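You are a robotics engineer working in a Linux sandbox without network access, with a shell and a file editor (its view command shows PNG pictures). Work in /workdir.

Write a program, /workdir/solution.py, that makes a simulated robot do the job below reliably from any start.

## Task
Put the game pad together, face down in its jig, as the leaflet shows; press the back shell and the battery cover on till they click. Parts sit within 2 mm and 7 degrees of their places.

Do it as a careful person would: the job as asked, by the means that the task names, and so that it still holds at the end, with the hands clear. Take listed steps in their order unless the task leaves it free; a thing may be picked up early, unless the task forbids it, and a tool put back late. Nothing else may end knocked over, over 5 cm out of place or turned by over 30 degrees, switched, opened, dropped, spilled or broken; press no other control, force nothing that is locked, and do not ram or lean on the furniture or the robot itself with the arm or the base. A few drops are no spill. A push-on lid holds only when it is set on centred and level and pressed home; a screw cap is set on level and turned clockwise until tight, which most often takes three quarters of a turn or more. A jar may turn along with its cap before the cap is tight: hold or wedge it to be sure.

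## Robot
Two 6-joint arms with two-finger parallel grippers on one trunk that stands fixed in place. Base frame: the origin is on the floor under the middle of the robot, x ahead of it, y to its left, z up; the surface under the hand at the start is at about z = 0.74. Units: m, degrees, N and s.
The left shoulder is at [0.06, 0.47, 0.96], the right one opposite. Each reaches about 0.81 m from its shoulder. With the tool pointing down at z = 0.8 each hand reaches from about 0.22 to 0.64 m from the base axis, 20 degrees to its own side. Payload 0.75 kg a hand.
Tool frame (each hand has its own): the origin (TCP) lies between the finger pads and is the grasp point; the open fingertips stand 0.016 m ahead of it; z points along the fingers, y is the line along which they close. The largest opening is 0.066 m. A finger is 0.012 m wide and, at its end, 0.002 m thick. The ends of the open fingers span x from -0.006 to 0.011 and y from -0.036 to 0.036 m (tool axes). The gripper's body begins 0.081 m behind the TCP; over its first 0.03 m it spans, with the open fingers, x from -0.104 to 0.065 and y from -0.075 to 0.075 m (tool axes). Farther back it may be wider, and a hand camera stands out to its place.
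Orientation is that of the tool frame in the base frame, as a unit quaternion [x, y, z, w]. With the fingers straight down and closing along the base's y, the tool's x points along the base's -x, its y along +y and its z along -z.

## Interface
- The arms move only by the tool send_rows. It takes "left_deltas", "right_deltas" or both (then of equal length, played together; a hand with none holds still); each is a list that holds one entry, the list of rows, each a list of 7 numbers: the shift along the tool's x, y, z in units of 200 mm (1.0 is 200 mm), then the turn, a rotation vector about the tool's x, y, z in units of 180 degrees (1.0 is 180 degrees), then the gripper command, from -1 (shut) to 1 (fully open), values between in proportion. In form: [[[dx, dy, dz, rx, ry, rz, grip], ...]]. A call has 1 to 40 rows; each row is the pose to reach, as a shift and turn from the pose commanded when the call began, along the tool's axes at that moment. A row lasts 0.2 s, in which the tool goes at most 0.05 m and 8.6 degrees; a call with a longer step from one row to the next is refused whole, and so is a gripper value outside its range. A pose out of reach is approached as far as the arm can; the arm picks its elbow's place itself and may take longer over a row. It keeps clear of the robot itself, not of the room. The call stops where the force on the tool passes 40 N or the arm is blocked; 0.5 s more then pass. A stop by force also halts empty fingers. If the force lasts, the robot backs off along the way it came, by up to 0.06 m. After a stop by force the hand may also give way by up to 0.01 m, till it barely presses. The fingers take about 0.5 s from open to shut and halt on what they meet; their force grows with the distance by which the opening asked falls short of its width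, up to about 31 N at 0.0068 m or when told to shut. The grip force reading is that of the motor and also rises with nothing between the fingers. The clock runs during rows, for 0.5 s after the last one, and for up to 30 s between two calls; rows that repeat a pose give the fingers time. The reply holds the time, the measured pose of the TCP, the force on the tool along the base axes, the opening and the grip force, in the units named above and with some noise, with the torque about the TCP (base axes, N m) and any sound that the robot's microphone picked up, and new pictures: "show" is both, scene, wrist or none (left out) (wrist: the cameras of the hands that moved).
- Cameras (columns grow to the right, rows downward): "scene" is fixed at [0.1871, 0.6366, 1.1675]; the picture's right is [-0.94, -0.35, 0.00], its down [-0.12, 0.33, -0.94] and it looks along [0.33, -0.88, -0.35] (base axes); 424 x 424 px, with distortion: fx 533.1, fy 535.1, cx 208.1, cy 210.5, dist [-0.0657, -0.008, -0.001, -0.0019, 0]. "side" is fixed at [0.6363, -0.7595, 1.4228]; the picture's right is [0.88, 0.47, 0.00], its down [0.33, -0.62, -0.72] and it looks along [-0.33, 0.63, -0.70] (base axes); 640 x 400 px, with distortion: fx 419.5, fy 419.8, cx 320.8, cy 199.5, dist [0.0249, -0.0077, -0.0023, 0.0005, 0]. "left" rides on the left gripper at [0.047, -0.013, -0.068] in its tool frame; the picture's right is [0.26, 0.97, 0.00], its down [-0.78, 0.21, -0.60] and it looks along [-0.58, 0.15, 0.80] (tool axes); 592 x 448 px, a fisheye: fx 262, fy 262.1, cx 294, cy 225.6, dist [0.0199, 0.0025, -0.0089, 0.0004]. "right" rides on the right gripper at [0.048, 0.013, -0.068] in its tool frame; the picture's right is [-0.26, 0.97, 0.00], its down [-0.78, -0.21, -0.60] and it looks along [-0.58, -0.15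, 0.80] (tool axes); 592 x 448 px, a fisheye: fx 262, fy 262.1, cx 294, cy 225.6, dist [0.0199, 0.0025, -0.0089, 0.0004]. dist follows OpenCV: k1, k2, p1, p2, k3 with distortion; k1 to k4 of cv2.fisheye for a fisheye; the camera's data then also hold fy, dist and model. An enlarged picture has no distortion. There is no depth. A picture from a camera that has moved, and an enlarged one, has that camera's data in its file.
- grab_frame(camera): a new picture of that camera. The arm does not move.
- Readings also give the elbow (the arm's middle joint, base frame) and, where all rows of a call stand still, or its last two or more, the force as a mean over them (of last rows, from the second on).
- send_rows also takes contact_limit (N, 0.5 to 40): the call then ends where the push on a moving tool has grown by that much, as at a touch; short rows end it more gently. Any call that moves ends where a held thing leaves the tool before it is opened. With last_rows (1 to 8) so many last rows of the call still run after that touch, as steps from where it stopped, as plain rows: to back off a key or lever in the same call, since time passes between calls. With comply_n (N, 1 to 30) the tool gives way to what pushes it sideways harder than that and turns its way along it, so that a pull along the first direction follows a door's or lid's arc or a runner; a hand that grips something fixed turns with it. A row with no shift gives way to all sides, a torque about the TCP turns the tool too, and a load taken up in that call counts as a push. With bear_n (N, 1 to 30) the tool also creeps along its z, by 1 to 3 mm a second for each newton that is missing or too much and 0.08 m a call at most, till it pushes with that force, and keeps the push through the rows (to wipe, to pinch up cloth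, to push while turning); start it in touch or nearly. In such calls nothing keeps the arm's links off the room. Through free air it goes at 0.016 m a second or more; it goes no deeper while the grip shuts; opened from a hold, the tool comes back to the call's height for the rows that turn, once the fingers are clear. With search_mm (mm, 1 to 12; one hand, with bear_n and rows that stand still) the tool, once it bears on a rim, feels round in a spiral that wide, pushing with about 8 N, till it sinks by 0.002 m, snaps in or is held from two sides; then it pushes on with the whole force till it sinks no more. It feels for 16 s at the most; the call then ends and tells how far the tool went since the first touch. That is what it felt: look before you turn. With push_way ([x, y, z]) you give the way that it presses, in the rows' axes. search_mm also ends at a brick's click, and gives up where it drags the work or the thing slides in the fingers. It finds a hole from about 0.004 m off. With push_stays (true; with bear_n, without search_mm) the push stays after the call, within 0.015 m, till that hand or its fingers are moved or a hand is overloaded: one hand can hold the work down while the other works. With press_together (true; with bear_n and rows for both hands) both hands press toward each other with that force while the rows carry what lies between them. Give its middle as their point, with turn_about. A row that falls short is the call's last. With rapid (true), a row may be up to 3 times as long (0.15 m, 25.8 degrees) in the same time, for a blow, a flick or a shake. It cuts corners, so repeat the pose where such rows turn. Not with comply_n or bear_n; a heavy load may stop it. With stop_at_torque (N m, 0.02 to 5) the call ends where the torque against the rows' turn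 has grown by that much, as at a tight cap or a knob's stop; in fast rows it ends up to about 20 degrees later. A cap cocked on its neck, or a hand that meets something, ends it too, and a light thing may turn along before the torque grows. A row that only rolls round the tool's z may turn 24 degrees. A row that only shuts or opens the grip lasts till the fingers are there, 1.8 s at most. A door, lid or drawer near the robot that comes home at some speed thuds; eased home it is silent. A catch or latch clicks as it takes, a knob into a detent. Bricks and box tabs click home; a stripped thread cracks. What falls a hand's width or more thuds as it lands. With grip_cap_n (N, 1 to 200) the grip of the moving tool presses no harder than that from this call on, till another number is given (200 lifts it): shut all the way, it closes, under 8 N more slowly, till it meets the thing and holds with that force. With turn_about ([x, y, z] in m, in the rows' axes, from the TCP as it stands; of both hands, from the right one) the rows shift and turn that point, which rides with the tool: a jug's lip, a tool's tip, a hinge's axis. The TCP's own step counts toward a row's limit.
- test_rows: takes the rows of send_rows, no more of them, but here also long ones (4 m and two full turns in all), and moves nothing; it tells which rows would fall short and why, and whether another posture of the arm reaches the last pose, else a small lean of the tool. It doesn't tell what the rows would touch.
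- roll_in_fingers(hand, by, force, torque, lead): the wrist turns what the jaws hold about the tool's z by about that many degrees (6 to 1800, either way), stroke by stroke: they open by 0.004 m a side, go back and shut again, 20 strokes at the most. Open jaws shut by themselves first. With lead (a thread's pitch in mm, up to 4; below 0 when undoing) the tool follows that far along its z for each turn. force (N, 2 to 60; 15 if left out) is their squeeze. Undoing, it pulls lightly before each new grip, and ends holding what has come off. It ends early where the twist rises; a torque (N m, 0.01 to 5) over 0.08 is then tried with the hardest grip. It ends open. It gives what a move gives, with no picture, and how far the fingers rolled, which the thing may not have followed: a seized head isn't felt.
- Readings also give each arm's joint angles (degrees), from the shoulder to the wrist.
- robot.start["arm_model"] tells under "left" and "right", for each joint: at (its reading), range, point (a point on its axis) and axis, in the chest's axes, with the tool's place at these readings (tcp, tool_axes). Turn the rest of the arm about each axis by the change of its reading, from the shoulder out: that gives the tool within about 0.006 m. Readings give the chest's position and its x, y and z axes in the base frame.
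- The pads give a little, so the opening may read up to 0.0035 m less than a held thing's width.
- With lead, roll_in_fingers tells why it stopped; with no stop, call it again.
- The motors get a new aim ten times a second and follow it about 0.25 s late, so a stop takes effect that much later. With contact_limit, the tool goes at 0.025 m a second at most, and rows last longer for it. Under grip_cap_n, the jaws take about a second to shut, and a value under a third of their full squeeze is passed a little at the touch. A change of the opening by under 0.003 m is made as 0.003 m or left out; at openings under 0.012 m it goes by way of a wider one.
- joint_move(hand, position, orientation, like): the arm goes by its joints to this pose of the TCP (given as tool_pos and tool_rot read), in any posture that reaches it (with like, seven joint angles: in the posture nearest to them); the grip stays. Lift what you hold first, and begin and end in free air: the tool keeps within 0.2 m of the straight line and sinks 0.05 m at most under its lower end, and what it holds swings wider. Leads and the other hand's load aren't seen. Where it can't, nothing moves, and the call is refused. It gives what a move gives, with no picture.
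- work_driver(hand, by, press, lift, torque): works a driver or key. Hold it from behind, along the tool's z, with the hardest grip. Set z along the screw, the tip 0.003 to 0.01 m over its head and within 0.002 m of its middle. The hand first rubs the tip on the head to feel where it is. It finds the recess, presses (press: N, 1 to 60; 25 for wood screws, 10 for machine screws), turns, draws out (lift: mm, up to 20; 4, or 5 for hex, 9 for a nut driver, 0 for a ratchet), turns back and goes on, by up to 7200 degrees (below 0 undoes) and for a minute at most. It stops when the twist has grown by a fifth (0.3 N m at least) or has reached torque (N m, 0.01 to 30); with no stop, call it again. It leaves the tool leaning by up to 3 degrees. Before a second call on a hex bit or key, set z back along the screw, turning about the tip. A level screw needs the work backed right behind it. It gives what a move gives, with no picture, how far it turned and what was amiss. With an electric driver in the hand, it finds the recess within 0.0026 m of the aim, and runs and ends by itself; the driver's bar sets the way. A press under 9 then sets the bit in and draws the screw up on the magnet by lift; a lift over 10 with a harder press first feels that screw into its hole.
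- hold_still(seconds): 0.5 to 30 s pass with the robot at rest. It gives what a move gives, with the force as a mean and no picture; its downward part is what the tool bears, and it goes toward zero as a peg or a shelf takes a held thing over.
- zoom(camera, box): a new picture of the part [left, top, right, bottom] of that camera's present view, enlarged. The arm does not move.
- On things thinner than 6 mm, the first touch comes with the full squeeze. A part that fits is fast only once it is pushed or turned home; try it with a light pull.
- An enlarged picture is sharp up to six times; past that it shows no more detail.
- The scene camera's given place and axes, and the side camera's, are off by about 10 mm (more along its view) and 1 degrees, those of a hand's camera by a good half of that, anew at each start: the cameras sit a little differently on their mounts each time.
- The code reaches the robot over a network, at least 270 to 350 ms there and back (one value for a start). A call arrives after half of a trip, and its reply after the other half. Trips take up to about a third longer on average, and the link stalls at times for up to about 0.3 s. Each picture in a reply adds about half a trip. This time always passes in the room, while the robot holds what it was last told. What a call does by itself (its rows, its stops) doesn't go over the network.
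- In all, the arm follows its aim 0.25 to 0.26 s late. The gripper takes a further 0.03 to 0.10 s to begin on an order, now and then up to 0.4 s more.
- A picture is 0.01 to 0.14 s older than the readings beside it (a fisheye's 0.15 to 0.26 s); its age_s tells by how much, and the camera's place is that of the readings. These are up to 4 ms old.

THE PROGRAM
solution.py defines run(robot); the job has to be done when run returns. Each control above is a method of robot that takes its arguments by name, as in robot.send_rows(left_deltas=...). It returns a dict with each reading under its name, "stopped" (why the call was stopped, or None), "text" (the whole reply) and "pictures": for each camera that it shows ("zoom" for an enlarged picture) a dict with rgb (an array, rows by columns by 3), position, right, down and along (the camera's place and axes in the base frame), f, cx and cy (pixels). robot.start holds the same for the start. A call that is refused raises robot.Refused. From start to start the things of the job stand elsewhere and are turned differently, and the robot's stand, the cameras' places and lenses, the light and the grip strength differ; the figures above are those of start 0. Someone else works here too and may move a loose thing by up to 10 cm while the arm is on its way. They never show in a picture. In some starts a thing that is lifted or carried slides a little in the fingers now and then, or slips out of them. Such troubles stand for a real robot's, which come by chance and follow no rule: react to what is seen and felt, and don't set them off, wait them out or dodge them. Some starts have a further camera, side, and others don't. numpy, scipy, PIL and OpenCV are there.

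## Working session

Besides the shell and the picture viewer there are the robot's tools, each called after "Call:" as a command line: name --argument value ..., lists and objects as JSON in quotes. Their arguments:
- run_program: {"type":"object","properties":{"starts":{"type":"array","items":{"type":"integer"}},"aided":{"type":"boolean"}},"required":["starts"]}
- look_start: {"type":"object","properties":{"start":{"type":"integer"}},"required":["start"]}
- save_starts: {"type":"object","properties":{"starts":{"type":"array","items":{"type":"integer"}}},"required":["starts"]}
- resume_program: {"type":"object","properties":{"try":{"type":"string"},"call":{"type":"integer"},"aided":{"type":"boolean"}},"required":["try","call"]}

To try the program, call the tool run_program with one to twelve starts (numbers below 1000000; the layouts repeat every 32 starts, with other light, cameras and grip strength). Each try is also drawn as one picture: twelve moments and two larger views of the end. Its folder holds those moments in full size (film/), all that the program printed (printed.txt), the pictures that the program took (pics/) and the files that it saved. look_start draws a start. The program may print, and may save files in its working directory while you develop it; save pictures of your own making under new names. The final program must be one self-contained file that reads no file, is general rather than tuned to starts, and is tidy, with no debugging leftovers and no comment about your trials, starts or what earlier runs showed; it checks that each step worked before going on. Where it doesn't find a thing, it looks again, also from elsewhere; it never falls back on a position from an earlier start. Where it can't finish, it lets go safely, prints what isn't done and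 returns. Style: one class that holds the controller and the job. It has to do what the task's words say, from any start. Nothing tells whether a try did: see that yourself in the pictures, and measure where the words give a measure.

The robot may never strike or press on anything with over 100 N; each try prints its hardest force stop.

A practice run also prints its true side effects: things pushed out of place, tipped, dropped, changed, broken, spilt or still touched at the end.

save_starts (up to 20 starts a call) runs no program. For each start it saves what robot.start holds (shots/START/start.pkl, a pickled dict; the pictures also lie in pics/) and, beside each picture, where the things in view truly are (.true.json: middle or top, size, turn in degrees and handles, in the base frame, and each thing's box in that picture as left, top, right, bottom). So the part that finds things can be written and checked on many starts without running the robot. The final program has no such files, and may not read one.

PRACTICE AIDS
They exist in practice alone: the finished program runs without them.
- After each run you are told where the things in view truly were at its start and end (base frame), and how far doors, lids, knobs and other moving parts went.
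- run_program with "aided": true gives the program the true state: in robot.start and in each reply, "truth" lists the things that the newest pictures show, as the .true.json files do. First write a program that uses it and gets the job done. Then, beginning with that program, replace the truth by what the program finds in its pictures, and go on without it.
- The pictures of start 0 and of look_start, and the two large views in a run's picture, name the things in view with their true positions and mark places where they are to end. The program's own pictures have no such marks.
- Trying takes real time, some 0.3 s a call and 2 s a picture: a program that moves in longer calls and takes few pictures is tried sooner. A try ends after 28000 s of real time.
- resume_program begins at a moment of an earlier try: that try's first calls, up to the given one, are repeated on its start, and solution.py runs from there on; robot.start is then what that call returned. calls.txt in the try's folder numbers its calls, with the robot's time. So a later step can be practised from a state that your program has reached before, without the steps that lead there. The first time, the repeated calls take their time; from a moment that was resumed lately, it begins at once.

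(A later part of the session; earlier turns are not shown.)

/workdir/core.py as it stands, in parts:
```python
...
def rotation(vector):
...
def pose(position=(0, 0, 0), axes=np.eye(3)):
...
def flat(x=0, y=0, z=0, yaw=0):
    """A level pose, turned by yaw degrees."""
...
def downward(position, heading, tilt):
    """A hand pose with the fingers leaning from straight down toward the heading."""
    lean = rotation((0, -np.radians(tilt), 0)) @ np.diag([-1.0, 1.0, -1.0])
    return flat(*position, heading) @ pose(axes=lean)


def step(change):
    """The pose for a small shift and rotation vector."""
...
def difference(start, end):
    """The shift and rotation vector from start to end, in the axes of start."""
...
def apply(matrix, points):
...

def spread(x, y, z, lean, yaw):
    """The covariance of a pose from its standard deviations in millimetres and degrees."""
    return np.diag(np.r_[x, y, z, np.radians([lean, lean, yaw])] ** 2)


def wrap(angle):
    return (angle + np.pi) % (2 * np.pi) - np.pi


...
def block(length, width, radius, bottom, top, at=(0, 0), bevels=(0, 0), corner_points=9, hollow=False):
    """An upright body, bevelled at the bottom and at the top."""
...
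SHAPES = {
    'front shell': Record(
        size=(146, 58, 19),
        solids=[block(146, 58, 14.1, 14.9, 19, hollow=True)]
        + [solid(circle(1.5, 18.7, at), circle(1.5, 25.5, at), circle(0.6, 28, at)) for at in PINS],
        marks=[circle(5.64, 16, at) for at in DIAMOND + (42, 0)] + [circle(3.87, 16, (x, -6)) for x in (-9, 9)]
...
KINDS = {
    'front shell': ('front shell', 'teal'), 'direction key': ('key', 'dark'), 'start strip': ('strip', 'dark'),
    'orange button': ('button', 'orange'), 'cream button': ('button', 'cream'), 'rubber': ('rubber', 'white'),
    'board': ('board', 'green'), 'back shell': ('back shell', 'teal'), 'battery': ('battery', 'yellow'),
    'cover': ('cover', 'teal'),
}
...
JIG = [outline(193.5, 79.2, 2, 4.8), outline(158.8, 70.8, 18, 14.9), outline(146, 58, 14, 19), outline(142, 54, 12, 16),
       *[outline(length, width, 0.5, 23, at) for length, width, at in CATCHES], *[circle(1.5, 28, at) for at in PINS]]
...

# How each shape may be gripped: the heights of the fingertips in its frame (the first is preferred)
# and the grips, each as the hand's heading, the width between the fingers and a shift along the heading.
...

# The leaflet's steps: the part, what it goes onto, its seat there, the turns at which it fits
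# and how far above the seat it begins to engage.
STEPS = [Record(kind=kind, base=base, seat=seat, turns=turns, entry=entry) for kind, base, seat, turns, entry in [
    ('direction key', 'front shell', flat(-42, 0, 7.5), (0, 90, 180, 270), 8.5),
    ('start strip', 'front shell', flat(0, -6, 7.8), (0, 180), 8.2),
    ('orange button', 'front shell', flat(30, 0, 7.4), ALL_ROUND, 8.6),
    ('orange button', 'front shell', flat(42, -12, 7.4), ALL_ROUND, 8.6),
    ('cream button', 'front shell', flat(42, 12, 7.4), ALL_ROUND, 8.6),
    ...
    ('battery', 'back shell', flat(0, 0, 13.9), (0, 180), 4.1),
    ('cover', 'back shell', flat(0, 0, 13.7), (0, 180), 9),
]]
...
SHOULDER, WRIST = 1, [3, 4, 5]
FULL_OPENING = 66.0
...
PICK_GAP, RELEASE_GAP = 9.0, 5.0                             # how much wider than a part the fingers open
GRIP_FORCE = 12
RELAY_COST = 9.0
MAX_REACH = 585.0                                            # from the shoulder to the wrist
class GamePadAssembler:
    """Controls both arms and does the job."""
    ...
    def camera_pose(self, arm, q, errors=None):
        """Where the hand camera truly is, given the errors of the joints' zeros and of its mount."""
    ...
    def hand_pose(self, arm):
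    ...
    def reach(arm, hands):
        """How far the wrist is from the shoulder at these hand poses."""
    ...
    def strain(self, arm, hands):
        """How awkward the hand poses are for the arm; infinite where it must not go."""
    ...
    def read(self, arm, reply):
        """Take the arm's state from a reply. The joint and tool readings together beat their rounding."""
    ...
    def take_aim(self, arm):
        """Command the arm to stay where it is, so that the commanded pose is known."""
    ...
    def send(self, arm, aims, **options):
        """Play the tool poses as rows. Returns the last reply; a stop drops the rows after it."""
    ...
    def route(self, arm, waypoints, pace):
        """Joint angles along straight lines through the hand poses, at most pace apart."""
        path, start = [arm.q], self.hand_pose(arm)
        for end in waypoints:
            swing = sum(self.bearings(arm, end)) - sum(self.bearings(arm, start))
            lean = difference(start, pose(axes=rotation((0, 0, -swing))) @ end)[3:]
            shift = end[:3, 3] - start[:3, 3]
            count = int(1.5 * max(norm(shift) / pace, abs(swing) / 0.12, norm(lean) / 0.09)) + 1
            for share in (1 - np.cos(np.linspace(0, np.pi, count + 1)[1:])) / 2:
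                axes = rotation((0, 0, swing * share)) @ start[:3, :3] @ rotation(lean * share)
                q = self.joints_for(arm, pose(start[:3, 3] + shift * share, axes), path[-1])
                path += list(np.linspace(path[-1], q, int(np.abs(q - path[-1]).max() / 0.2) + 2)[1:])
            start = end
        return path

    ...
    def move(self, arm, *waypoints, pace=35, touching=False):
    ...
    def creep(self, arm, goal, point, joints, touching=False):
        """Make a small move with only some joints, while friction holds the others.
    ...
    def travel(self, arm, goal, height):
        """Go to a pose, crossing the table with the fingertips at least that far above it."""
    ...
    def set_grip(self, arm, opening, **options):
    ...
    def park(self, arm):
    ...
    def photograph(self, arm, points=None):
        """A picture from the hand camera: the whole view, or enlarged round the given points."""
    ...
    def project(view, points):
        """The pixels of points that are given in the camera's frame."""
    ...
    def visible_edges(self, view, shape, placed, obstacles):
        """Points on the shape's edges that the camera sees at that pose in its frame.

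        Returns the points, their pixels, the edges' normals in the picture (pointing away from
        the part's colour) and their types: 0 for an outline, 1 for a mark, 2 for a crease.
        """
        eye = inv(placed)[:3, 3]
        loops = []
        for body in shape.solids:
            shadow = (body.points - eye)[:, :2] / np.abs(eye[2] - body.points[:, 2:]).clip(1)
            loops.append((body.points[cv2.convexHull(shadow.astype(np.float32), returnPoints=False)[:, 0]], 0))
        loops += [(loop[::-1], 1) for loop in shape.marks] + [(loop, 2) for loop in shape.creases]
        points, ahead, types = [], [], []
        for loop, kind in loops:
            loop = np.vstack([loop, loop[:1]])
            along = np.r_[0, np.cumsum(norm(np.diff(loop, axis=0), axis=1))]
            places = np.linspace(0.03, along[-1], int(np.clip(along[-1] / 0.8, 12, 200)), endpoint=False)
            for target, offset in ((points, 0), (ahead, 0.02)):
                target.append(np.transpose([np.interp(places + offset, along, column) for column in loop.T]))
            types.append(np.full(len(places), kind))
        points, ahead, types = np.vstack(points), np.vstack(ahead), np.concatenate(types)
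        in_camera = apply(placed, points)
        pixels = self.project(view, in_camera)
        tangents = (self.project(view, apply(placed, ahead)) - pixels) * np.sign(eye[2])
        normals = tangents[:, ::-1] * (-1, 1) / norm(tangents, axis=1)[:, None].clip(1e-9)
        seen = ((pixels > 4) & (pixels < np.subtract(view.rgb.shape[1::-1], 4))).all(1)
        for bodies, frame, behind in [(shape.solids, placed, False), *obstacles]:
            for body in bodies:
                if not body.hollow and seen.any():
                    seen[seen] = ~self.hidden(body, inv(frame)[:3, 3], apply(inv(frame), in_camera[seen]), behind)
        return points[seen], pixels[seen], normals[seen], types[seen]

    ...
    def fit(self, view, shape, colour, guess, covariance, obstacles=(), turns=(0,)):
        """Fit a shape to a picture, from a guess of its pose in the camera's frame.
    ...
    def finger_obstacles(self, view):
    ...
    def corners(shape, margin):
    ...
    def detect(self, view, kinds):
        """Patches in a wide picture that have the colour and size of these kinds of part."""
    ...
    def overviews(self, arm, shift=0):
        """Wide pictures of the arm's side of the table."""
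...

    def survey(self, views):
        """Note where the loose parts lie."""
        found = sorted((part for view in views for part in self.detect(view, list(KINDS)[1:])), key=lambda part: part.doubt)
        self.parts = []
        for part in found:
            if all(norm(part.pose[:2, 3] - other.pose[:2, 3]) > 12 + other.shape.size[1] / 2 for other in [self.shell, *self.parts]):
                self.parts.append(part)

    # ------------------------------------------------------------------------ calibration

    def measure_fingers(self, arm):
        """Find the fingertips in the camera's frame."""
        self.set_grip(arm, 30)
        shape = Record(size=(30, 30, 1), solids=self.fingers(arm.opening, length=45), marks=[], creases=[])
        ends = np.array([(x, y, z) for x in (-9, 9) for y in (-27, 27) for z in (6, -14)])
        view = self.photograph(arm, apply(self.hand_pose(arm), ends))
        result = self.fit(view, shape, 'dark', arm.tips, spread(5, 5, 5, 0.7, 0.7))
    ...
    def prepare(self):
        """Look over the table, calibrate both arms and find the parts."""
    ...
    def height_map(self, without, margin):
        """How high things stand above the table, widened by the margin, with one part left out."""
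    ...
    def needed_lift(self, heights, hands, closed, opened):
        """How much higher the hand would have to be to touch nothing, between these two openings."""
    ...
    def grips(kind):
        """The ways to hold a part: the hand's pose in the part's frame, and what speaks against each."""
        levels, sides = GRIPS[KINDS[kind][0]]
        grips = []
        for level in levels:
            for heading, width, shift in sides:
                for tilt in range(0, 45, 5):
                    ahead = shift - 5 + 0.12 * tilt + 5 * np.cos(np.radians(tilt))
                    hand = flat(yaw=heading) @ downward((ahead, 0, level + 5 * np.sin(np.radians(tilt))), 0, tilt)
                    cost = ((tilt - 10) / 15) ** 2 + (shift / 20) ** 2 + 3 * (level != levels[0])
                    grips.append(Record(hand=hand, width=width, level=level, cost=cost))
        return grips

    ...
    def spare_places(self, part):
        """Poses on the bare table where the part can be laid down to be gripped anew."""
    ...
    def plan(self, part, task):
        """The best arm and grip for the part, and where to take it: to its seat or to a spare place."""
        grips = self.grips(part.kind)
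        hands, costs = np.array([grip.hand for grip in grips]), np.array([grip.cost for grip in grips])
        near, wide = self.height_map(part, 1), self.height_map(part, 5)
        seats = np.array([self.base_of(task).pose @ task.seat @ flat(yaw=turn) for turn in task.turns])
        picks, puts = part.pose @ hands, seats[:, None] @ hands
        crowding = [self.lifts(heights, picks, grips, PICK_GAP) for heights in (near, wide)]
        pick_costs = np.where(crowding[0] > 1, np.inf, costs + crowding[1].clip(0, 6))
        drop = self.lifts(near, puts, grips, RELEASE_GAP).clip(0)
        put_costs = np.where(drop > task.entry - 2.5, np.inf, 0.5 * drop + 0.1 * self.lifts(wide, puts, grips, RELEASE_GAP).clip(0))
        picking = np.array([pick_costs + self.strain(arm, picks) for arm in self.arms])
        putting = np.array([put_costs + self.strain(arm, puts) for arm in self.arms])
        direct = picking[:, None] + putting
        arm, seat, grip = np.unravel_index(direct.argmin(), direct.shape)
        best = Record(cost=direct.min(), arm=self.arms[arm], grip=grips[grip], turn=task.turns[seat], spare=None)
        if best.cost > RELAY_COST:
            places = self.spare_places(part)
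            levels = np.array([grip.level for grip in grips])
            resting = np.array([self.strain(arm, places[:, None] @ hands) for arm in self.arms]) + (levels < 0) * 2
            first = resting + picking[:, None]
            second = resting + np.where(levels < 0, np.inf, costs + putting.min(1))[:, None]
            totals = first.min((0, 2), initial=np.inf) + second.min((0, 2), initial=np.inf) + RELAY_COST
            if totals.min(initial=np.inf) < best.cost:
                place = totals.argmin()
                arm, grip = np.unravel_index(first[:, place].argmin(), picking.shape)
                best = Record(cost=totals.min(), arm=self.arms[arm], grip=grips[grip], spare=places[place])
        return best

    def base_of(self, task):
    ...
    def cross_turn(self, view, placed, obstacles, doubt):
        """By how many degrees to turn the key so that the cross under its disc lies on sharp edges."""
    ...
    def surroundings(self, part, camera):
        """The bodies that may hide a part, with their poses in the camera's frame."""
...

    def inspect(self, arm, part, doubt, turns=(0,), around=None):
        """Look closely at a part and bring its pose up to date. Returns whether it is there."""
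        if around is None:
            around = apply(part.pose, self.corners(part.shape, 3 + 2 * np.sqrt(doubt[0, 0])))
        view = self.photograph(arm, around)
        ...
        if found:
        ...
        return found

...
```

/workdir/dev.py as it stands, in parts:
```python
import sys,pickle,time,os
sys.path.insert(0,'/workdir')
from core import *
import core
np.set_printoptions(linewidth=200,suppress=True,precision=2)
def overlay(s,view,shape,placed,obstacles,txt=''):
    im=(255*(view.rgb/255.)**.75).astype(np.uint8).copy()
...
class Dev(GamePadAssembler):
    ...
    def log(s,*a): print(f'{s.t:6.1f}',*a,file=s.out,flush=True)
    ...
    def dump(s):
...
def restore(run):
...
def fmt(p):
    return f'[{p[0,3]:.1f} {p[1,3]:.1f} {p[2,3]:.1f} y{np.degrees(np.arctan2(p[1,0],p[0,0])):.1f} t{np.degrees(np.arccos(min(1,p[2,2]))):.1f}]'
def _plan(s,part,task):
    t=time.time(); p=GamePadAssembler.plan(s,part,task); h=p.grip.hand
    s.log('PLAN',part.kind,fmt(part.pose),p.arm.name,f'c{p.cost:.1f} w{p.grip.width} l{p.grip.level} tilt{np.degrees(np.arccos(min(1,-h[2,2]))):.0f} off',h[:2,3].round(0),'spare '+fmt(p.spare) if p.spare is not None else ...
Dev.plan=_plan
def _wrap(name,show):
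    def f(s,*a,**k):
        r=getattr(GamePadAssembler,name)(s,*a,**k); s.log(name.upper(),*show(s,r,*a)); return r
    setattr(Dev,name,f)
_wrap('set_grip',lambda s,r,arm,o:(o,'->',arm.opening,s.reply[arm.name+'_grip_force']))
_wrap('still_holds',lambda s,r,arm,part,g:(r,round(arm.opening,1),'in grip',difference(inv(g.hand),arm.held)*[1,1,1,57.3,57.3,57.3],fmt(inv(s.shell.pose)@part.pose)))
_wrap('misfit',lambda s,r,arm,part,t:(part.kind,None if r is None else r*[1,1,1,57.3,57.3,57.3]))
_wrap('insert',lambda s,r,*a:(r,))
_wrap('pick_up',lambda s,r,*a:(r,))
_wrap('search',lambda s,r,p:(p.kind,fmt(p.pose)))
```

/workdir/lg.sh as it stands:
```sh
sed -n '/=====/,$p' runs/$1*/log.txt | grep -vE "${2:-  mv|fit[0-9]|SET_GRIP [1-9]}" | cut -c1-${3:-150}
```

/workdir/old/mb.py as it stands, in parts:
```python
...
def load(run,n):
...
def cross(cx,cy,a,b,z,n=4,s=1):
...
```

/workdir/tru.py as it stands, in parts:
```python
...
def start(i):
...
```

View /workdir/pics/m1.png

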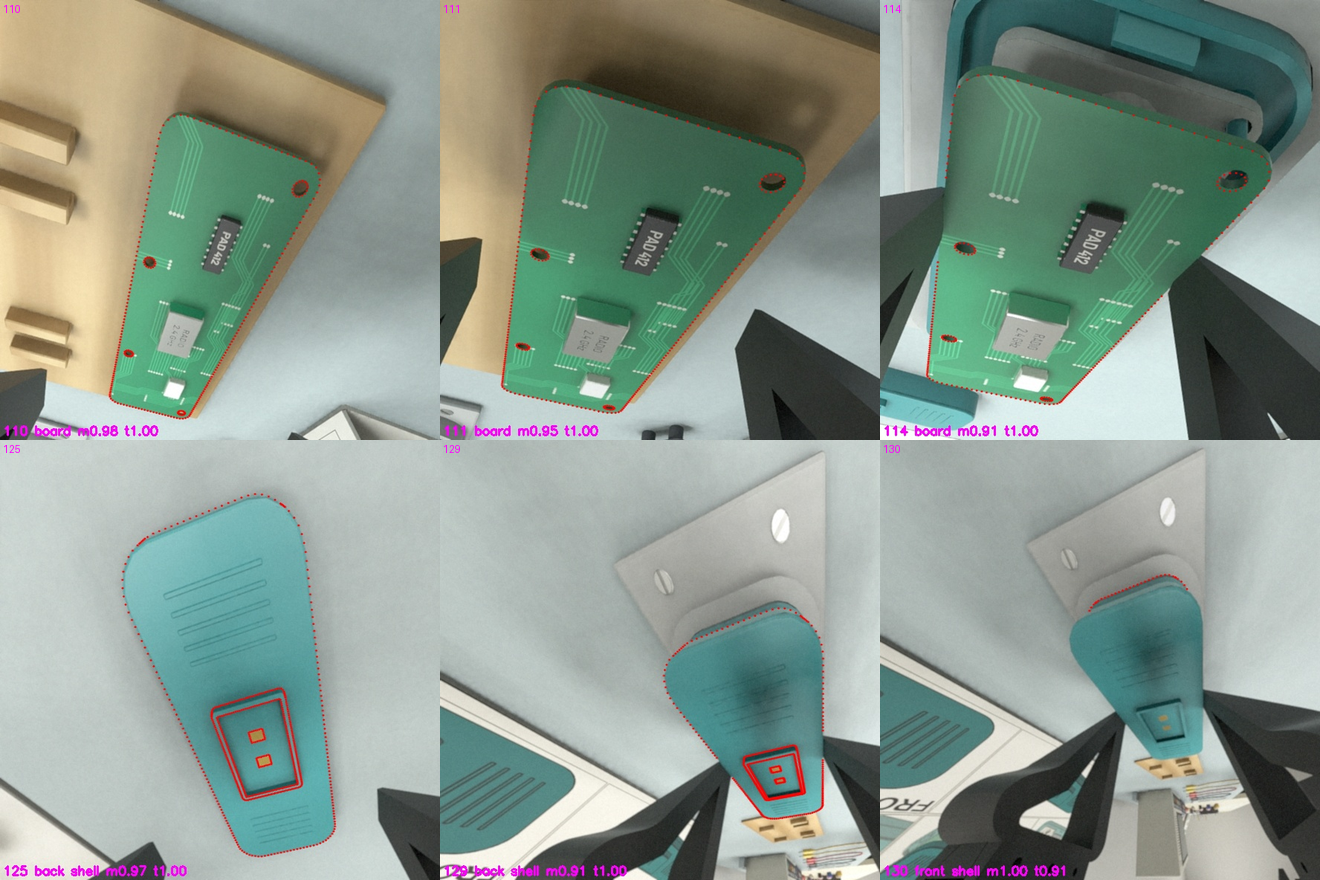

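```bash
cd /workdir && python - <<'EOF'
s=open('core.py').read()
s=s.replace("""            shadow = (body.points - eye)[:, :2] / np.abs(eye[2] - body.points[:, 2:]).clip(1)
            loops.append((body.points[cv2.convexHull(shadow.astype(np.float32), returnPoints=False)[:, 0]], 0))
""","""            rays = apply(placed, body.points)
            image = np.float32(rays[:, :2] / rays[:, 2:].clip(1))
            loops.append((body.points[cv2.convexHull(image, clockwise=True, returnPoints=False)[:, 0]], 0))
""")
s=s.replace("""        eye = inv(placed)[:3, 3]
        loops = []
""","""        loops = []
""")
s=s.replace("tangents = (self.project(view, apply(placed, ahead)) - pixels) * np.sign(eye[2])","tangents = self.project(view, apply(placed, ahead)) - pixels")
a=s.index("# How each shape may be gripped"); b=s.index("# The leaflet's steps")
s=s[:a]+'''# How each shape may be gripped: the force, the heights of the fingertips in its frame (the first is
# preferred) and the grips, each as the hand's heading, the width between the fingers and a shift along the heading.
ALL_ROUND = range(0, 360, 15)
GRIPS = {
    'button': (24, (7.5, 8.7), [(heading, 13, 0) for heading in ALL_ROUND]),
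    'key': (24, (7.3, 8.5), [(heading, 31, 0) for heading in ALL_ROUND]),
    'strip': (24, (6.5, 8), [(90, 32, 0), (270, 32, 0)]),
    'rubber': (12, (-2, 0), [(heading, 44, shift) for heading in (0, 90, 180, 270) for shift in (0, -8)]),
    'board': (16, (-2, 0), [(heading, 46, shift) for heading in (0, 180) for shift in (18, -18, -35)]),
    'back shell': (16, (6,), [(heading, 58, shift) for heading in (0, 180) for shift in (0, -15, -30)]),
    'battery': (16, (4.5,), [(0, 25, 0), (90, 41, 0), (180, 25, 0), (270, 41, 0)]),
    'cover': (12, (5,), [(0, 34, 0), (90, 50, 0), (180, 34, 0), (270, 50, 0)]),
}

# Where each shape may be pressed on.
PRESS_SPOTS = {
    'button': [(0, 0, 11.5)], 'key': [(0, 0, 11.5)], 'strip': [(-7, 0, 10.4), (7, 0, 10.4)],
    'rubber': [(-10, 10, 2.5), (10, -10, 2.5)], 'board': [(-48, -4, 1.5), (48, -4, 1.5)],
    'back shell': [(0, 0, 13.9), (-50, 0, 13.7), (50, 0, 13.7)], 'battery': [(-10, 0, 9), (10, 0, 9)],
    'cover': [(0, 0, 11.9), (-14, 0, 11.9), (14, 0, 11.9)],
}

'''+s[b:]
s=s.replace("('cover', 'back shell', flat(0, 0, 13.7), (0, 180), 9)","('cover', 'back shell', flat(0, 0, 13.7), (0, 180), 4.5)")
s=s.replace("GRIP_FORCE = 12\n","GOOD_MATCH = 0.84\n")
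s=s.replace("        levels, sides = GRIPS[KINDS[kind][0]]\n","        force, levels, sides = GRIPS[KINDS[kind][0]]\n")
s=s.replace("grips.append(Record(hand=hand, width=width, level=level, cost=cost))","grips.append(Record(hand=hand, width=width, level=level, force=force, cost=cost))")
s=s.replace('''def wrap(angle):''','''def carry_spread(covariance, placed):
    """The covariance of a pose in its own axes, from that of the frame in which it is placed."""
    back = placed[:3, :3].T
    adjoint = np.block([[back, back @ np.cross(placed[:3, 3], np.eye(3))], [np.zeros((3, 3)), back]])
    return adjoint @ covariance @ adjoint.T


def lean(matrix):
    """By how many degrees a pose's z leans from the upright."""
    return np.degrees(np.arccos(np.clip(matrix[..., 2, 2], -1, 1)))


def wrap(angle):''')
s=s.replace("""    lean = rotation((0, -np.radians(tilt), 0)) @ np.diag([-1.0, 1.0, -1.0])
    return flat(*position, heading) @ pose(axes=lean)""","""    return flat(*position, heading) @ pose(axes=rotation((0, -np.radians(tilt), 0)) @ np.diag([-1.0, 1.0, -1.0]))""")
s=s.replace("""def spread(x, y, z, lean, yaw):
    \"\"\"The covariance of a pose from its standard deviations in millimetres and degrees.\"\"\"
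    return np.diag(np.r_[x, y, z, np.radians([lean, lean, yaw])] ** 2)""","""def spread(x, y, z, tilt, yaw, pitch=None):
    \"\"\"The covariance of a pose from its standard deviations in millimetres and degrees.\"\"\"
    return np.diag(np.r_[x, y, z, np.radians([tilt, pitch or tilt, yaw])] ** 2)""")
s=s.replace("""            lean = difference(start, pose(axes=rotation((0, 0, -swing))) @ end)[3:]""","""            tilt = difference(start, pose(axes=rotation((0, 0, -swing))) @ end)[3:]""").replace("norm(lean) / 0.09","norm(tilt) / 0.09").replace("rotation(lean * share)","rotation(tilt * share)")
a=s.index("    def survey(self, views):"); b=s.index("    # ------------------------------------------------------------------------ calibration")
s=s[:a]+'''    def survey(self, views):
        """Note the loose parts in these wide pictures that are not yet known."""
        found = sorted((part for view in views for part in self.detect(view, list(KINDS)[1:])), key=lambda part: part.doubt)
        for part in found:
            on_jig = (np.abs((inv(self.shell.pose) @ part.pose)[:2, 3]) < JIG[0].max(0)[:2] + 3).all()
            if not on_jig and all(norm(part.pose[:2, 3] - other.pose[:2, 3]) > 12 + other.shape.size[1] / 2 for other in self.parts):
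                self.parts.append(part)

'''+s[b:]
a=s.index("    def inspect(self, arm, part, doubt")
s=s[:a]+'''    def close_up(self, arm, part, margin):
        return self.photograph(arm, apply(part.pose, self.corners(part.shape, margin)))

    def sight(self, view, part, guess, doubt, turns=(0,)):
        """Fit a part to a picture. The guess and the result's pose are in the base frame."""
        camera = self.camera_pose(view.arm, view.q)
        obstacles = self.finger_obstacles(view) + self.surroundings(part, camera)
        result = self.fit(view, part.shape, part.colour, inv(camera) @ guess, doubt, obstacles, turns)
        if part.kind == 'direction key' and doubt[5, 5] > np.radians(2.5) ** 2:
            turned = result.pose @ flat(yaw=self.cross_turn(view, result.pose, obstacles, doubt[5, 5]))
            result = self.fit(view, part.shape, part.colour, turned, spread(0.5, 0.5, 0.5, 0.3, 0.5), obstacles)
        result.pose = camera @ result.pose
        result.good = result.match > GOOD_MATCH and result.tone > 0.4
        return result

    def sight_base(self, view, task):
        """The pose of what a step's part goes onto, as this picture has it."""
        base = self.base_of(task)
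        result = self.sight(view, base, base.pose, spread(0.7, 0.7, 0.7, 0.2, 0.25))
        return result.pose if result.match > 0.6 else base.pose

    def sight_held(self, arm, part, margin=5):
        """Look how the part sits in the hand. Returns the picture, or None if the part is not seen there."""
        hand = self.hand_pose(arm)
        part.pose = hand @ arm.held
        if abs(arm.opening - arm.width + 1) > 4:
            return None
        view = self.close_up(arm, part, margin)
        results = []
        for shift, pivot in [(0, 0), (0, 15), (0, -15), (3, 0), (0, 30), (0, -30), (6, 0)]:
            held = step((0, 0, shift, 0, np.radians(pivot), 0)) @ arm.held
            results.append(self.sight(view, part, hand @ held, carry_spread(spread(1.5, 0.7, 1.5, 2, 2, pitch=4), held)))
            if results[0].good and results[0].match > 0.9:
                break
        best = max(results, key=lambda result: (result.good, result.support))
        if best.good:
            part.pose, arm.held = best.pose, inv(hand) @ best.pose
            return view

    # ------------------------------------------------------------------------ finding a part

    def easiest_hand(self, point, tilt):
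        """The arm and hand pose that reach a point most easily, with about that tilt."""
        options = [(arm, downward(point, heading, leaning), ((leaning - tilt) / 15) ** 2)
                   for arm in self.arms for heading in range(-90, 91, 15) for leaning in range(0, 45, 5)]
        return min(options, key=lambda option: self.strain(*option[:2]) + option[2])[:2]

    def examine(self, part, task):
        """Go to a part that was seen from afar and find its exact pose. Returns the arm and whether it is there."""
        plan = self.plan(part, task)
        arm, hand = (plan.arm, part.pose @ plan.grip.hand) if plan else self.easiest_hand(part.pose[:3, 3], 10)
        self.clear_way(arm)
        arm.grip = FULL_OPENING
        self.travel(arm, flat(z=35 + part.shape.size[0] / 4) @ hand, 50)
        view = self.close_up(arm, part, 12)
        turns = {'rubber': (0, 90), 'board': (0, 180)}.get(part.kind, (0,))
        result = self.sight(view, part, part.pose, spread(4, 4, 1, 0.4, 45 if part.kind == 'direction key' else 6), turns)
        found = result.good and abs(result.pose[2, 3] - part.pose[2, 3]) < 2.5
        if found:
            part.pose = result.pose
        return arm, found

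    def locate(self, task):
        """Find a loose part for the step, looking round for as long as those that are known prove wrong."""
        for shift in (0, 50, -40, None):
            for _ in range(4):
                part = next((part for part in self.parts if part.kind == task.kind), None)
                if part is None:
                    break
                arm, found = self.examine(part, task)
                if found:
                    return part
                self.forget(part)
                self.look_round(arm)
            if shift is None:
                raise RuntimeError(f'no {task.kind} is to be found')
            for arm in self.arms:
                self.clear_way(arm)
                self.survey(self.overviews(arm, shift))

    def forget(self, part):
        self.parts = [other for other in self.parts if other is not part]

    def look_round(self, arm):
        """Rise from where the hand is and note the parts around."""
        arm.grip = FULL_OPENING
        hand = self.hand_pose(arm)
        self.move(arm, flat(z=self.table + 130 - hand[2, 3]) @ hand)
        self.survey([self.photograph(arm)])

    # ------------------------------------------------------------------------ handling

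    def clear_way(self, arm):
        for other in self.arms:
            if other is not arm and other.side * self.hand_pose(other)[1, 3] < 300:
                self.park(other)

    def align(self, arm, goal, points, across, upright):
        """Nudge the hand until the points that ride with it are where the goal pose has them."""
        carried = apply(inv(goal), points)
        for attempt in range(8):
            errors = apply(self.hand_pose(arm), carried) - points
            slack = 1 + attempt / 7
            if abs(errors[:, 2].mean()) > upright * slack:
                self.creep(arm, goal, points.mean(0), [SHOULDER, *WRIST])
            elif norm(errors[:, :2], axis=1).max() > across * slack:
                self.creep(arm, goal, points.mean(0), WRIST)
            else:
                break

    def pick_up(self, part, plan):
        """Grip the part and lift it. Returns whether it is in the hand."""
        arm, grip = plan.arm, plan.grip
        self.clear_way(arm)
        arm.grip = min(grip.width + PICK_GAP, FULL_OPENING)
        self.travel(arm, flat(z=part.shape.size[2] - grip.level + 4) @ part.pose @ grip.hand, 50)
        result = self.sight(self.close_up(arm, part, 6), part, part.pose, spread(1.5, 1.5, 1, 0.4, 1.5 + 2 * (part.kind == 'direction key')))
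        if not result.good:
            return False
        part.pose = result.pose
        goal = part.pose @ grip.hand
        self.move(arm, goal, pace=4)
        self.align(arm, goal, goal[None, :3, 3], 1.0, 0.9)
        arm.held, arm.width = inv(self.hand_pose(arm)) @ part.pose, grip.width
        arm.held[1, 3] = inv(grip.hand)[1, 3]
        self.set_grip(arm, 0, grip_cap_n=grip.force)
        self.move(arm, flat(z=15) @ self.hand_pose(arm), pace=6)
        return self.sight_held(arm, part) is not None

    def release(self, arm):
        arm.grip = min(arm.width + RELEASE_GAP, FULL_OPENING)
        self.send(arm, [arm.aim] * 3)
        self.move(arm, flat(z=22) @ self.hand_pose(arm), pace=6)

    def lay_down(self, arm, part, place):
        """Lay the held part on the table."""
        self.travel(arm, flat(z=8) @ place @ inv(arm.held), 50)
        self.sight_held(arm, part)
        goal = place @ inv(arm.held)
        lift = max(0, self.needed_lift(self.height_map(part, 0), goal, arm.width, arm.width))
        self.move(arm, flat(z=lift - 0.5) @ goal, pace=3, touching=True)
        part.pose = place
        self.release(arm)

    def insert(self, arm, part, task, seat):
        """Carry the held part to its seat and probe till it engages. Returns whether it has."""
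        self.travel(arm, flat(z=task.entry + 7) @ self.base_of(task).pose @ seat @ inv(arm.held), 50)
        ends = np.array([(side * 0.4 * part.shape.size[0], 0, 0) for side in (1, -1)])
        for _ in range(10):
            view = self.sight_held(arm, part, 20)
            if view is None:
                return False
            target = self.sight_base(view, task) @ seat
            goal = target @ inv(arm.held)
            lift = max(0, self.needed_lift(self.height_map(part, 1), goal, arm.width, arm.width + RELEASE_GAP))
            if lift > task.entry - 2 or self.reach(arm, goal) > MAX_REACH + 10:
                return False
            mouth, probe = flat(z=task.entry + 2), flat(z=max(lift, task.entry - 3))
            self.align(arm, mouth @ goal, apply(mouth @ target, ends), 0.55, 1.0)
            self.creep(arm, probe @ goal, (probe @ target)[:3, 3], [SHOULDER, *WRIST], touching=True)
            height = (inv(target) @ self.hand_pose(arm) @ arm.held)[2, 3]
            if height < task.entry - 1.2:
                if height > lift + 1.2:
                    self.move(arm, flat(z=lift + 0.3) @ goal, pace=2, touching=True)
                if self.sight_held(arm, part) and (inv(target) @ part.pose)[2, 3] < task.entry - 1.5:
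                    return True
            self.move(arm, flat(z=task.entry + 6) @ goal, pace=5)
        return False

    def press(self, spot, force=None):
        """Press straight down on a spot with shut fingers: with that force, or else lightly.

        Returns the arm and whether something clicked.
        """
        arm, hand = self.easiest_hand(spot, 0)
        hand = hand @ flat(-5 * min(1, (180 - lean(hand)) / 10))
        self.clear_way(arm)
        arm.grip = 0
        self.travel(arm, flat(z=8) @ hand, 60)
        self.align(arm, flat(z=2.5) @ hand, spot[None] + (0, 0, 2.5), 1.2, 1.2)
        if force:
            down = arm.aim[:3, :3].T @ (0, 0, -1)
            reply = self.send(arm, [arm.aim] * 20, bear_n=force, push_way=down.tolist())
            self.take_aim(arm)
        else:
            reply = self.creep(arm, flat(z=-3) @ hand, spot - (0, 0, 3), [SHOULDER, *WRIST], touching=True)
        self.move(arm, flat(z=8) @ hand, pace=10, touching=True)
        arm.grip = FULL_OPENING
        self.move(arm, flat(z=25) @ hand)
        return arm, 'click' in reply['text']

    def settle(self, arm, part, task, seat):
        """Check that the part that was let go lies in its seat, and press it home. Returns whether it is in."""
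        spots = np.array(PRESS_SPOTS[KINDS[part.kind][0]], float)
        snaps, clicked = part.kind in ('back shell', 'cover'), False
        for attempt in range(5):
            view = self.close_up(arm, part, 20)
            target = self.sight_base(view, task) @ seat
            result = max((self.sight(view, part, guess, spread(1, 1, 1.5, 3, 1.5)) for guess in (target, part.pose)),
                         key=lambda result: (result.good, result.support))
            part.pose = result.pose
            offset = inv(target) @ part.pose
            self.note(part.kind, result, offset)
            if not result.good or norm(offset[:2, 3]) > 2.5:
                return False
            rises = (apply(offset, spots) - spots)[:, 2]
            if rises.max() < 0.9 and lean(offset) < 4 and (clicked or not snaps):
                return True
            spot = spots[0 if snaps and attempt == 0 else rises.argmax()]
            arm, clicks = self.press(apply(target, spot) + (0, 0, rises.max() if snaps else 0), 25 if snaps else None)
            clicked |= clicks
        return False

    def note(self, *things):
        pass

    def install(self, task):
        """Do one step of the leaflet."""
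        for _ in range(8):
            part = self.locate(task)
            plan = self.plan(part, task)
            if plan is None:
                raise RuntimeError(f'the {task.kind} lies where it cannot be gripped')
            arm = plan.arm
            if not self.pick_up(part, plan):
                self.put_back(arm, part, task)
            elif plan.spare is not None:
                self.lay_down(arm, part, plan.spare)
            elif not self.insert(arm, part, task, plan.seat):
                self.put_back(arm, part, task)
            else:
                self.release(arm)
                if self.settle(arm, part, task, plan.seat):
                    self.forget(part)
                    part.pose = self.base_of(task).pose @ plan.seat
                    self.fitted.append(part)
                    return
                break
        raise RuntimeError(f'the {task.kind} is not in its place')

    def put_back(self, arm, part, task):
        """After a failure: lay down what the hand still holds, or else look for the part."""
        if arm.grip == 0 and arm.opening > 5:
            places = self.spare_places(part)
            hands = places @ inv(arm.held)
            self.lay_down(arm, part, places[np.argmin(self.strain(arm, hands) + norm(places[:, :3, 3] - part.pose[:3, 3], axis=1) / 100)])
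        else:
            self.forget(part)
            self.look_round(arm)
'''
s=s.replace("grip=grips[grip], turn=task.turns[seat], spare=None)","grip=grips[grip], seat=task.seat @ flat(yaw=task.turns[seat]), spare=None)")
s=s.replace("""                best = Record(cost=totals.min(), arm=self.arms[arm], grip=grips[grip], spare=places[place])
        return best""","""                best = Record(cost=totals.min(), arm=self.arms[arm], grip=grips[grip], spare=places[place])
        return best if np.isfinite(best.cost) else None""")
open('core.py','w').write(s)

d=open('dev.py').read()
d=d[:d.index("def _plan(")]+'''def _plan(s,part,task):
    t=time.time(); p=GamePadAssembler.plan(s,part,task)
    if p is None: s.log('PLAN none',part.kind,fmt(part.pose)); return p
    h=p.grip.hand
    s.log('PLAN',part.kind,fmt(part.pose),p.arm.name,f'c{p.cost:.1f} w{p.grip.width} l{p.grip.level} tilt{180-lean(h):.0f} off',h[:2,3].round(0),'spare '+fmt(p.spare) if p.spare is not None else 'seat '+fmt(p.seat)); return p
Dev.plan=_plan
def _wrap(name,show):
    def f(s,*a,**k):
        r=getattr(GamePadAssembler,name)(s,*a,**k); s.log(name.upper(),*show(s,r,*a)); return r
    setattr(Dev,name,f)
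DEG=np.array([1,1,1,57.3,57.3,57.3])
def _held(s,arm,part,margin=5):
    h0=arm.held; r=GamePadAssembler.sight_held(s,arm,part,margin)
    s.log('HELD',r is not None,round(arm.opening,1),'chg',difference(np.eye(4),arm.held@inv(h0))*DEG,fmt(inv(s.shell.pose)@part.pose)); return r
Dev.sight_held=_held
def _creep(s,arm,goal,point,joints,touching=False):
    r=GamePadAssembler.creep(s,arm,goal,point,joints,touching); h=s.hand_pose(arm)
    s.log('PROBE' if touching else '  cr',len(joints),apply(h@inv(goal),point)-point,np.degrees(difference(goal,h)[3:])); return r
Dev.creep=_creep
Dev.note=lambda s,kind,r,off: s.log('SEAT',kind,r.good,difference(np.eye(4),off)*DEG)
_wrap('set_grip',lambda s,r,arm,o:(o,'->',arm.opening,s.reply[arm.name+'_grip_force']))
_wrap('insert',lambda s,r,*a:(r,))
_wrap('pick_up',lambda s,r,*a:(r,))
_wrap('examine',lambda s,r,p,t:(r[1],fmt(p.pose)))
_wrap('survey',lambda s,r,*a:[p.kind[:8]+str(p.pose[:2,3].round().astype(int)) for p in s.parts])
_wrap('put_back',lambda s,r,*a:())
_wrap('press',lambda s,r,*a:(r[0].name,r[1]))
class Counter:
    def __init__(s,robot,n=0): s.r=robot; s.n=n; s.start=robot.start; s.Refused=robot.Refused
    def __getattr__(s,k):
        f=getattr(s.r,k)
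        def g(**a): s.n+=1; return f(**a)
        return g
STATE=['arms','table','shell','parts','fitted','sightings','clutter','bare']
def checkpoint(s,i):
    pickle.dump(dict(start=s.robot.start,n=s.robot.n,state={k:getattr(s,k) for k in STATE}),open(f'ck{i}.pkl','wb'))
    s.log('=====',i,STEPS[i].kind if i<len(STEPS) else 'end','call',s.robot.n)
def resumed(robot,run,i):
    import glob
    D=pickle.load(open(glob.glob(f'/workdir/runs/{run}*/ck{i}.pkl')[0],'rb'))
    r=Counter(robot,D['n']); r.start=D['start']; s=Dev(r); s.__dict__.update(D['state']); s.t=robot.start['time_s']
    for p in [s.shell,*s.parts,*s.fitted]: p.shape=SHAPES[KINDS[p.kind][0]]
    return s
def full(robot,run=None,first=0,last=12):
    s=resumed(robot,run,first) if run else Dev(Counter(robot))
    try:
        if not run: s.prepare()
        for i in range(first,last):
            checkpoint(s,i); s.install(STEPS[i])
        checkpoint(s,last)
        for a in s.arms: s.park(a)
        print('done',s.t)
    except RuntimeError as e: print('FAILED',e,s.t)
    finally: s.dump()
'''
open('dev.py','w').write(d)
open('solution.py','w').write('''import sys
sys.path.insert(0,'/workdir')
from dev import *
def run(robot):
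    full(robot)
''')
open('lg.sh','w').write('''sed -n '/=====/,$p' runs/$1*/log.txt | grep -vE "${2:-  mv|  cr|fit[0-9]|SET_GRIP [1-9]}" | cut -c1-${3:-150}\n''')
EOF
python - <<'EOF'
import sys; sys.path.insert(0,'/workdir')
from dev import *
# check adjoint and the new silhouettes
H=pose((3,4,5),rotation((.3,.5,.7))); dl=np.array([.1,.2,-.1,.002,.001,-.003])
C=carry_spread(np.outer(dl,dl),H); d=difference(H,step(dl)@H); print(np.abs(C-np.outer(d,d)).max())
s,D=restore('018')
for k in (0,14,30,110,125):
    f=D.fits[k]; v=D.views[f.n]
    if f.name=='fingers': continue
    r=s.fit(v,SHAPES[f.name],f.colour,f.guess,f.cov,f.obstacles,f.turns); print(f.name,r.match,f.r.match,difference(r.pose,f.r.pose))
EOF
```

```text
1.3140922571222569e-05
front shell 0.9510250569476082 0.9533029612756264 [-0.01 -0.01  0.01 -0.    0.    0.  ]
button 0.9259259259259259 0.9481481481481482 [-0. -0.  0. -0.  0. -0.]
board 0.9846153846153847 0.9846153846153847 [ 0.01 -0.01 -0.01 -0.   -0.   -0.  ]
back shell 0.9709208400646203 0.9741518578352181 [-0.01  0.01  0.02  0.    0.   -0.  ]
```

Call:
run_program --starts '[0,1]'

```text
start 0: the program ran to its end; ended at 790 s after 384 calls; force stops 0; side effects: none; picture: runs/022_start0/film.png
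truly, at the start (base frame, m): orange pad button middle [0.443, -0.268, 0.746], turned 130.0 degrees; cream pad button middle [0.396, -0.19, 0.746], turned 77.0 degrees; cream pad button middle [0.342, -0.079, 0.746], turned -178.0 degrees; orange pad button middle [0.392, -0.101, 0.746], turned 5.0 degrees; direction key middle [0.445, -0.337, 0.746], turned -120.0 degrees; start key strip middle [0.298, 0.009, 0.745], turned 23.0 degrees; contact rubber middle [0.492, 0.122, 0.756], turned -117.0 degrees; contact rubber middle [0.457, 0.054, 0.756], turned -117.0 degrees; pad circuit board middle [0.529, 0.06, 0.758], turned -117.0 degrees; battery pack middle [0.362, -0.416, 0.744], turned 24.0 degrees; back shell middle [0.558, -0.349, 0.749], turned 78.0 degrees; battery cover middle [0.345, -0.277, 0.746], turned -60.0 degrees; front shell middle [0.475, -0.15, 0.759], turned -90.0 degrees; ribbed rest middle [0.502, 0.074, 0.747], turned -117.0 degrees; alcohol bottle middle [0.375, -0.532, 0.783], turned -80.0 degrees; polish bottle middle [0.3, -0.532, 0.776], turned -95.0 degrees
truly, at the end (base frame, m): orange pad button middle [0.463, -0.192, 0.753], turned 174.0 degrees; cream pad button middle [0.475, -0.204, 0.753], turned 91.0 degrees; cream pad button middle [0.487, -0.192, 0.753], turned 94.0 degrees; orange pad button middle [0.475, -0.18, 0.753], turned -26.0 degrees; direction key middle [0.475, -0.108, 0.753], turned -90.0 degrees; start key strip middle [0.469, -0.15, 0.753], turned -90.0 degrees; contact rubber middle [0.475, -0.108, 0.761], turned -180.0 degrees; contact rubber middle [0.475, -0.192, 0.761], turned -90.0 degrees; pad circuit board middle [0.511, 0.072, 0.755], turned -117.0 degrees; battery pack middle [0.362, -0.416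, 0.744], turned 24.0 degrees; back shell middle [0.558, -0.349, 0.749], turned 78.0 degrees; battery cover middle [0.345, -0.277, 0.746], turned -60.0 degrees; ribbed rest middle [0.502, 0.074, 0.747], turned -117.0 degrees; yellow plug middle [0.484, 0.297, 0.746], turned -90.0 degrees; polish bottle middle [0.3, -0.532, 0.776], turned -95.0 degrees; alcohol bottle middle [0.375, -0.532, 0.783], turned -80.0 degrees
FAILED no board is to be found 789.4

start 1: the program ran to its end; ended at 956 s after 462 calls; force stops 2, the hardest at 40 N; side effects: none; picture: runs/022_start1/film.png
truly, at the start (base frame, m): orange pad button middle [0.426, -0.303, 0.746], turned 79.0 degrees; cream pad button middle [0.382, -0.089, 0.746], turned 119.0 degrees; cream pad button middle [0.407, -0.209, 0.746], turned -23.0 degrees; orange pad button middle [0.683, -0.296, 0.746], turned 16.0 degrees; direction key middle [0.467, 0.002, 0.746], turned -24.0 degrees; start key strip middle [0.579, -0.268, 0.745], turned -152.0 degrees; contact rubber middle [0.532, 0.175, 0.756], turned -83.0 degrees; contact rubber middle [0.541, 0.099, 0.756], turned -83.0 degrees; pad circuit board middle [0.597, 0.144, 0.758], turned -83.0 degrees; battery pack middle [0.487, -0.076, 0.744], turned 93.0 degrees; back shell middle [0.485, -0.207, 0.749], turned 90.0 degrees; battery cover middle [0.587, -0.357, 0.746], turned -32.0 degrees; polish bottle middle [0.4, -0.482, 0.776], turned -95.0 degrees; alcohol bottle middle [0.475, -0.482, 0.783], turned -80.0 degrees; swab tube middle [0.555, -0.481, 0.783], turned -85.0 degrees; ribbed rest middle [0.567, 0.141, 0.747], turned -83.0 degrees
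truly, at the end (base frame, m): orange pad button middle [0.575, -0.13, 0.753], turned 77.0 degrees; cream pad button middle [0.587, -0.142, 0.753], turned 105.0 degrees; cream pad button middle [0.575, -0.154, 0.753], turned -67.0 degrees; orange pad button middle [0.563, -0.142, 0.753], turned 29.0 degrees; direction key middle [0.575, -0.058, 0.753], turned 0.0 degrees; start key strip middle [0.569, -0.1, 0.753], turned -89.0 degrees; contact rubber middle [0.575, -0.142, 0.761], turned 90.0 degrees; contact rubber middle [0.575, -0.058, 0.761], turned 180.0 degrees; pad circuit board middle [0.575, -0.1, 0.766], turned -90.0 degrees; battery pack middle [0.487, -0.076, 0.744], turned 93.0 degrees; back shell middle [0.575, -0.1, 0.768], turned 90.0 degrees; battery cover middle [0.587, -0.357, 0.746], turned -32.0 degrees; front shell middle [0.575, -0.1, 0.759], turned -90.0 degrees; leaflet middle [0.833, -0.143, 0.873], turned -91.0 degrees; yellow lead middle [0.472, 0.381, 0.743]; ribbed rest middle [0.567, 0.141, 0.747], turned -83.0 degrees
FAILED the back shell is not in its place 955.9
```

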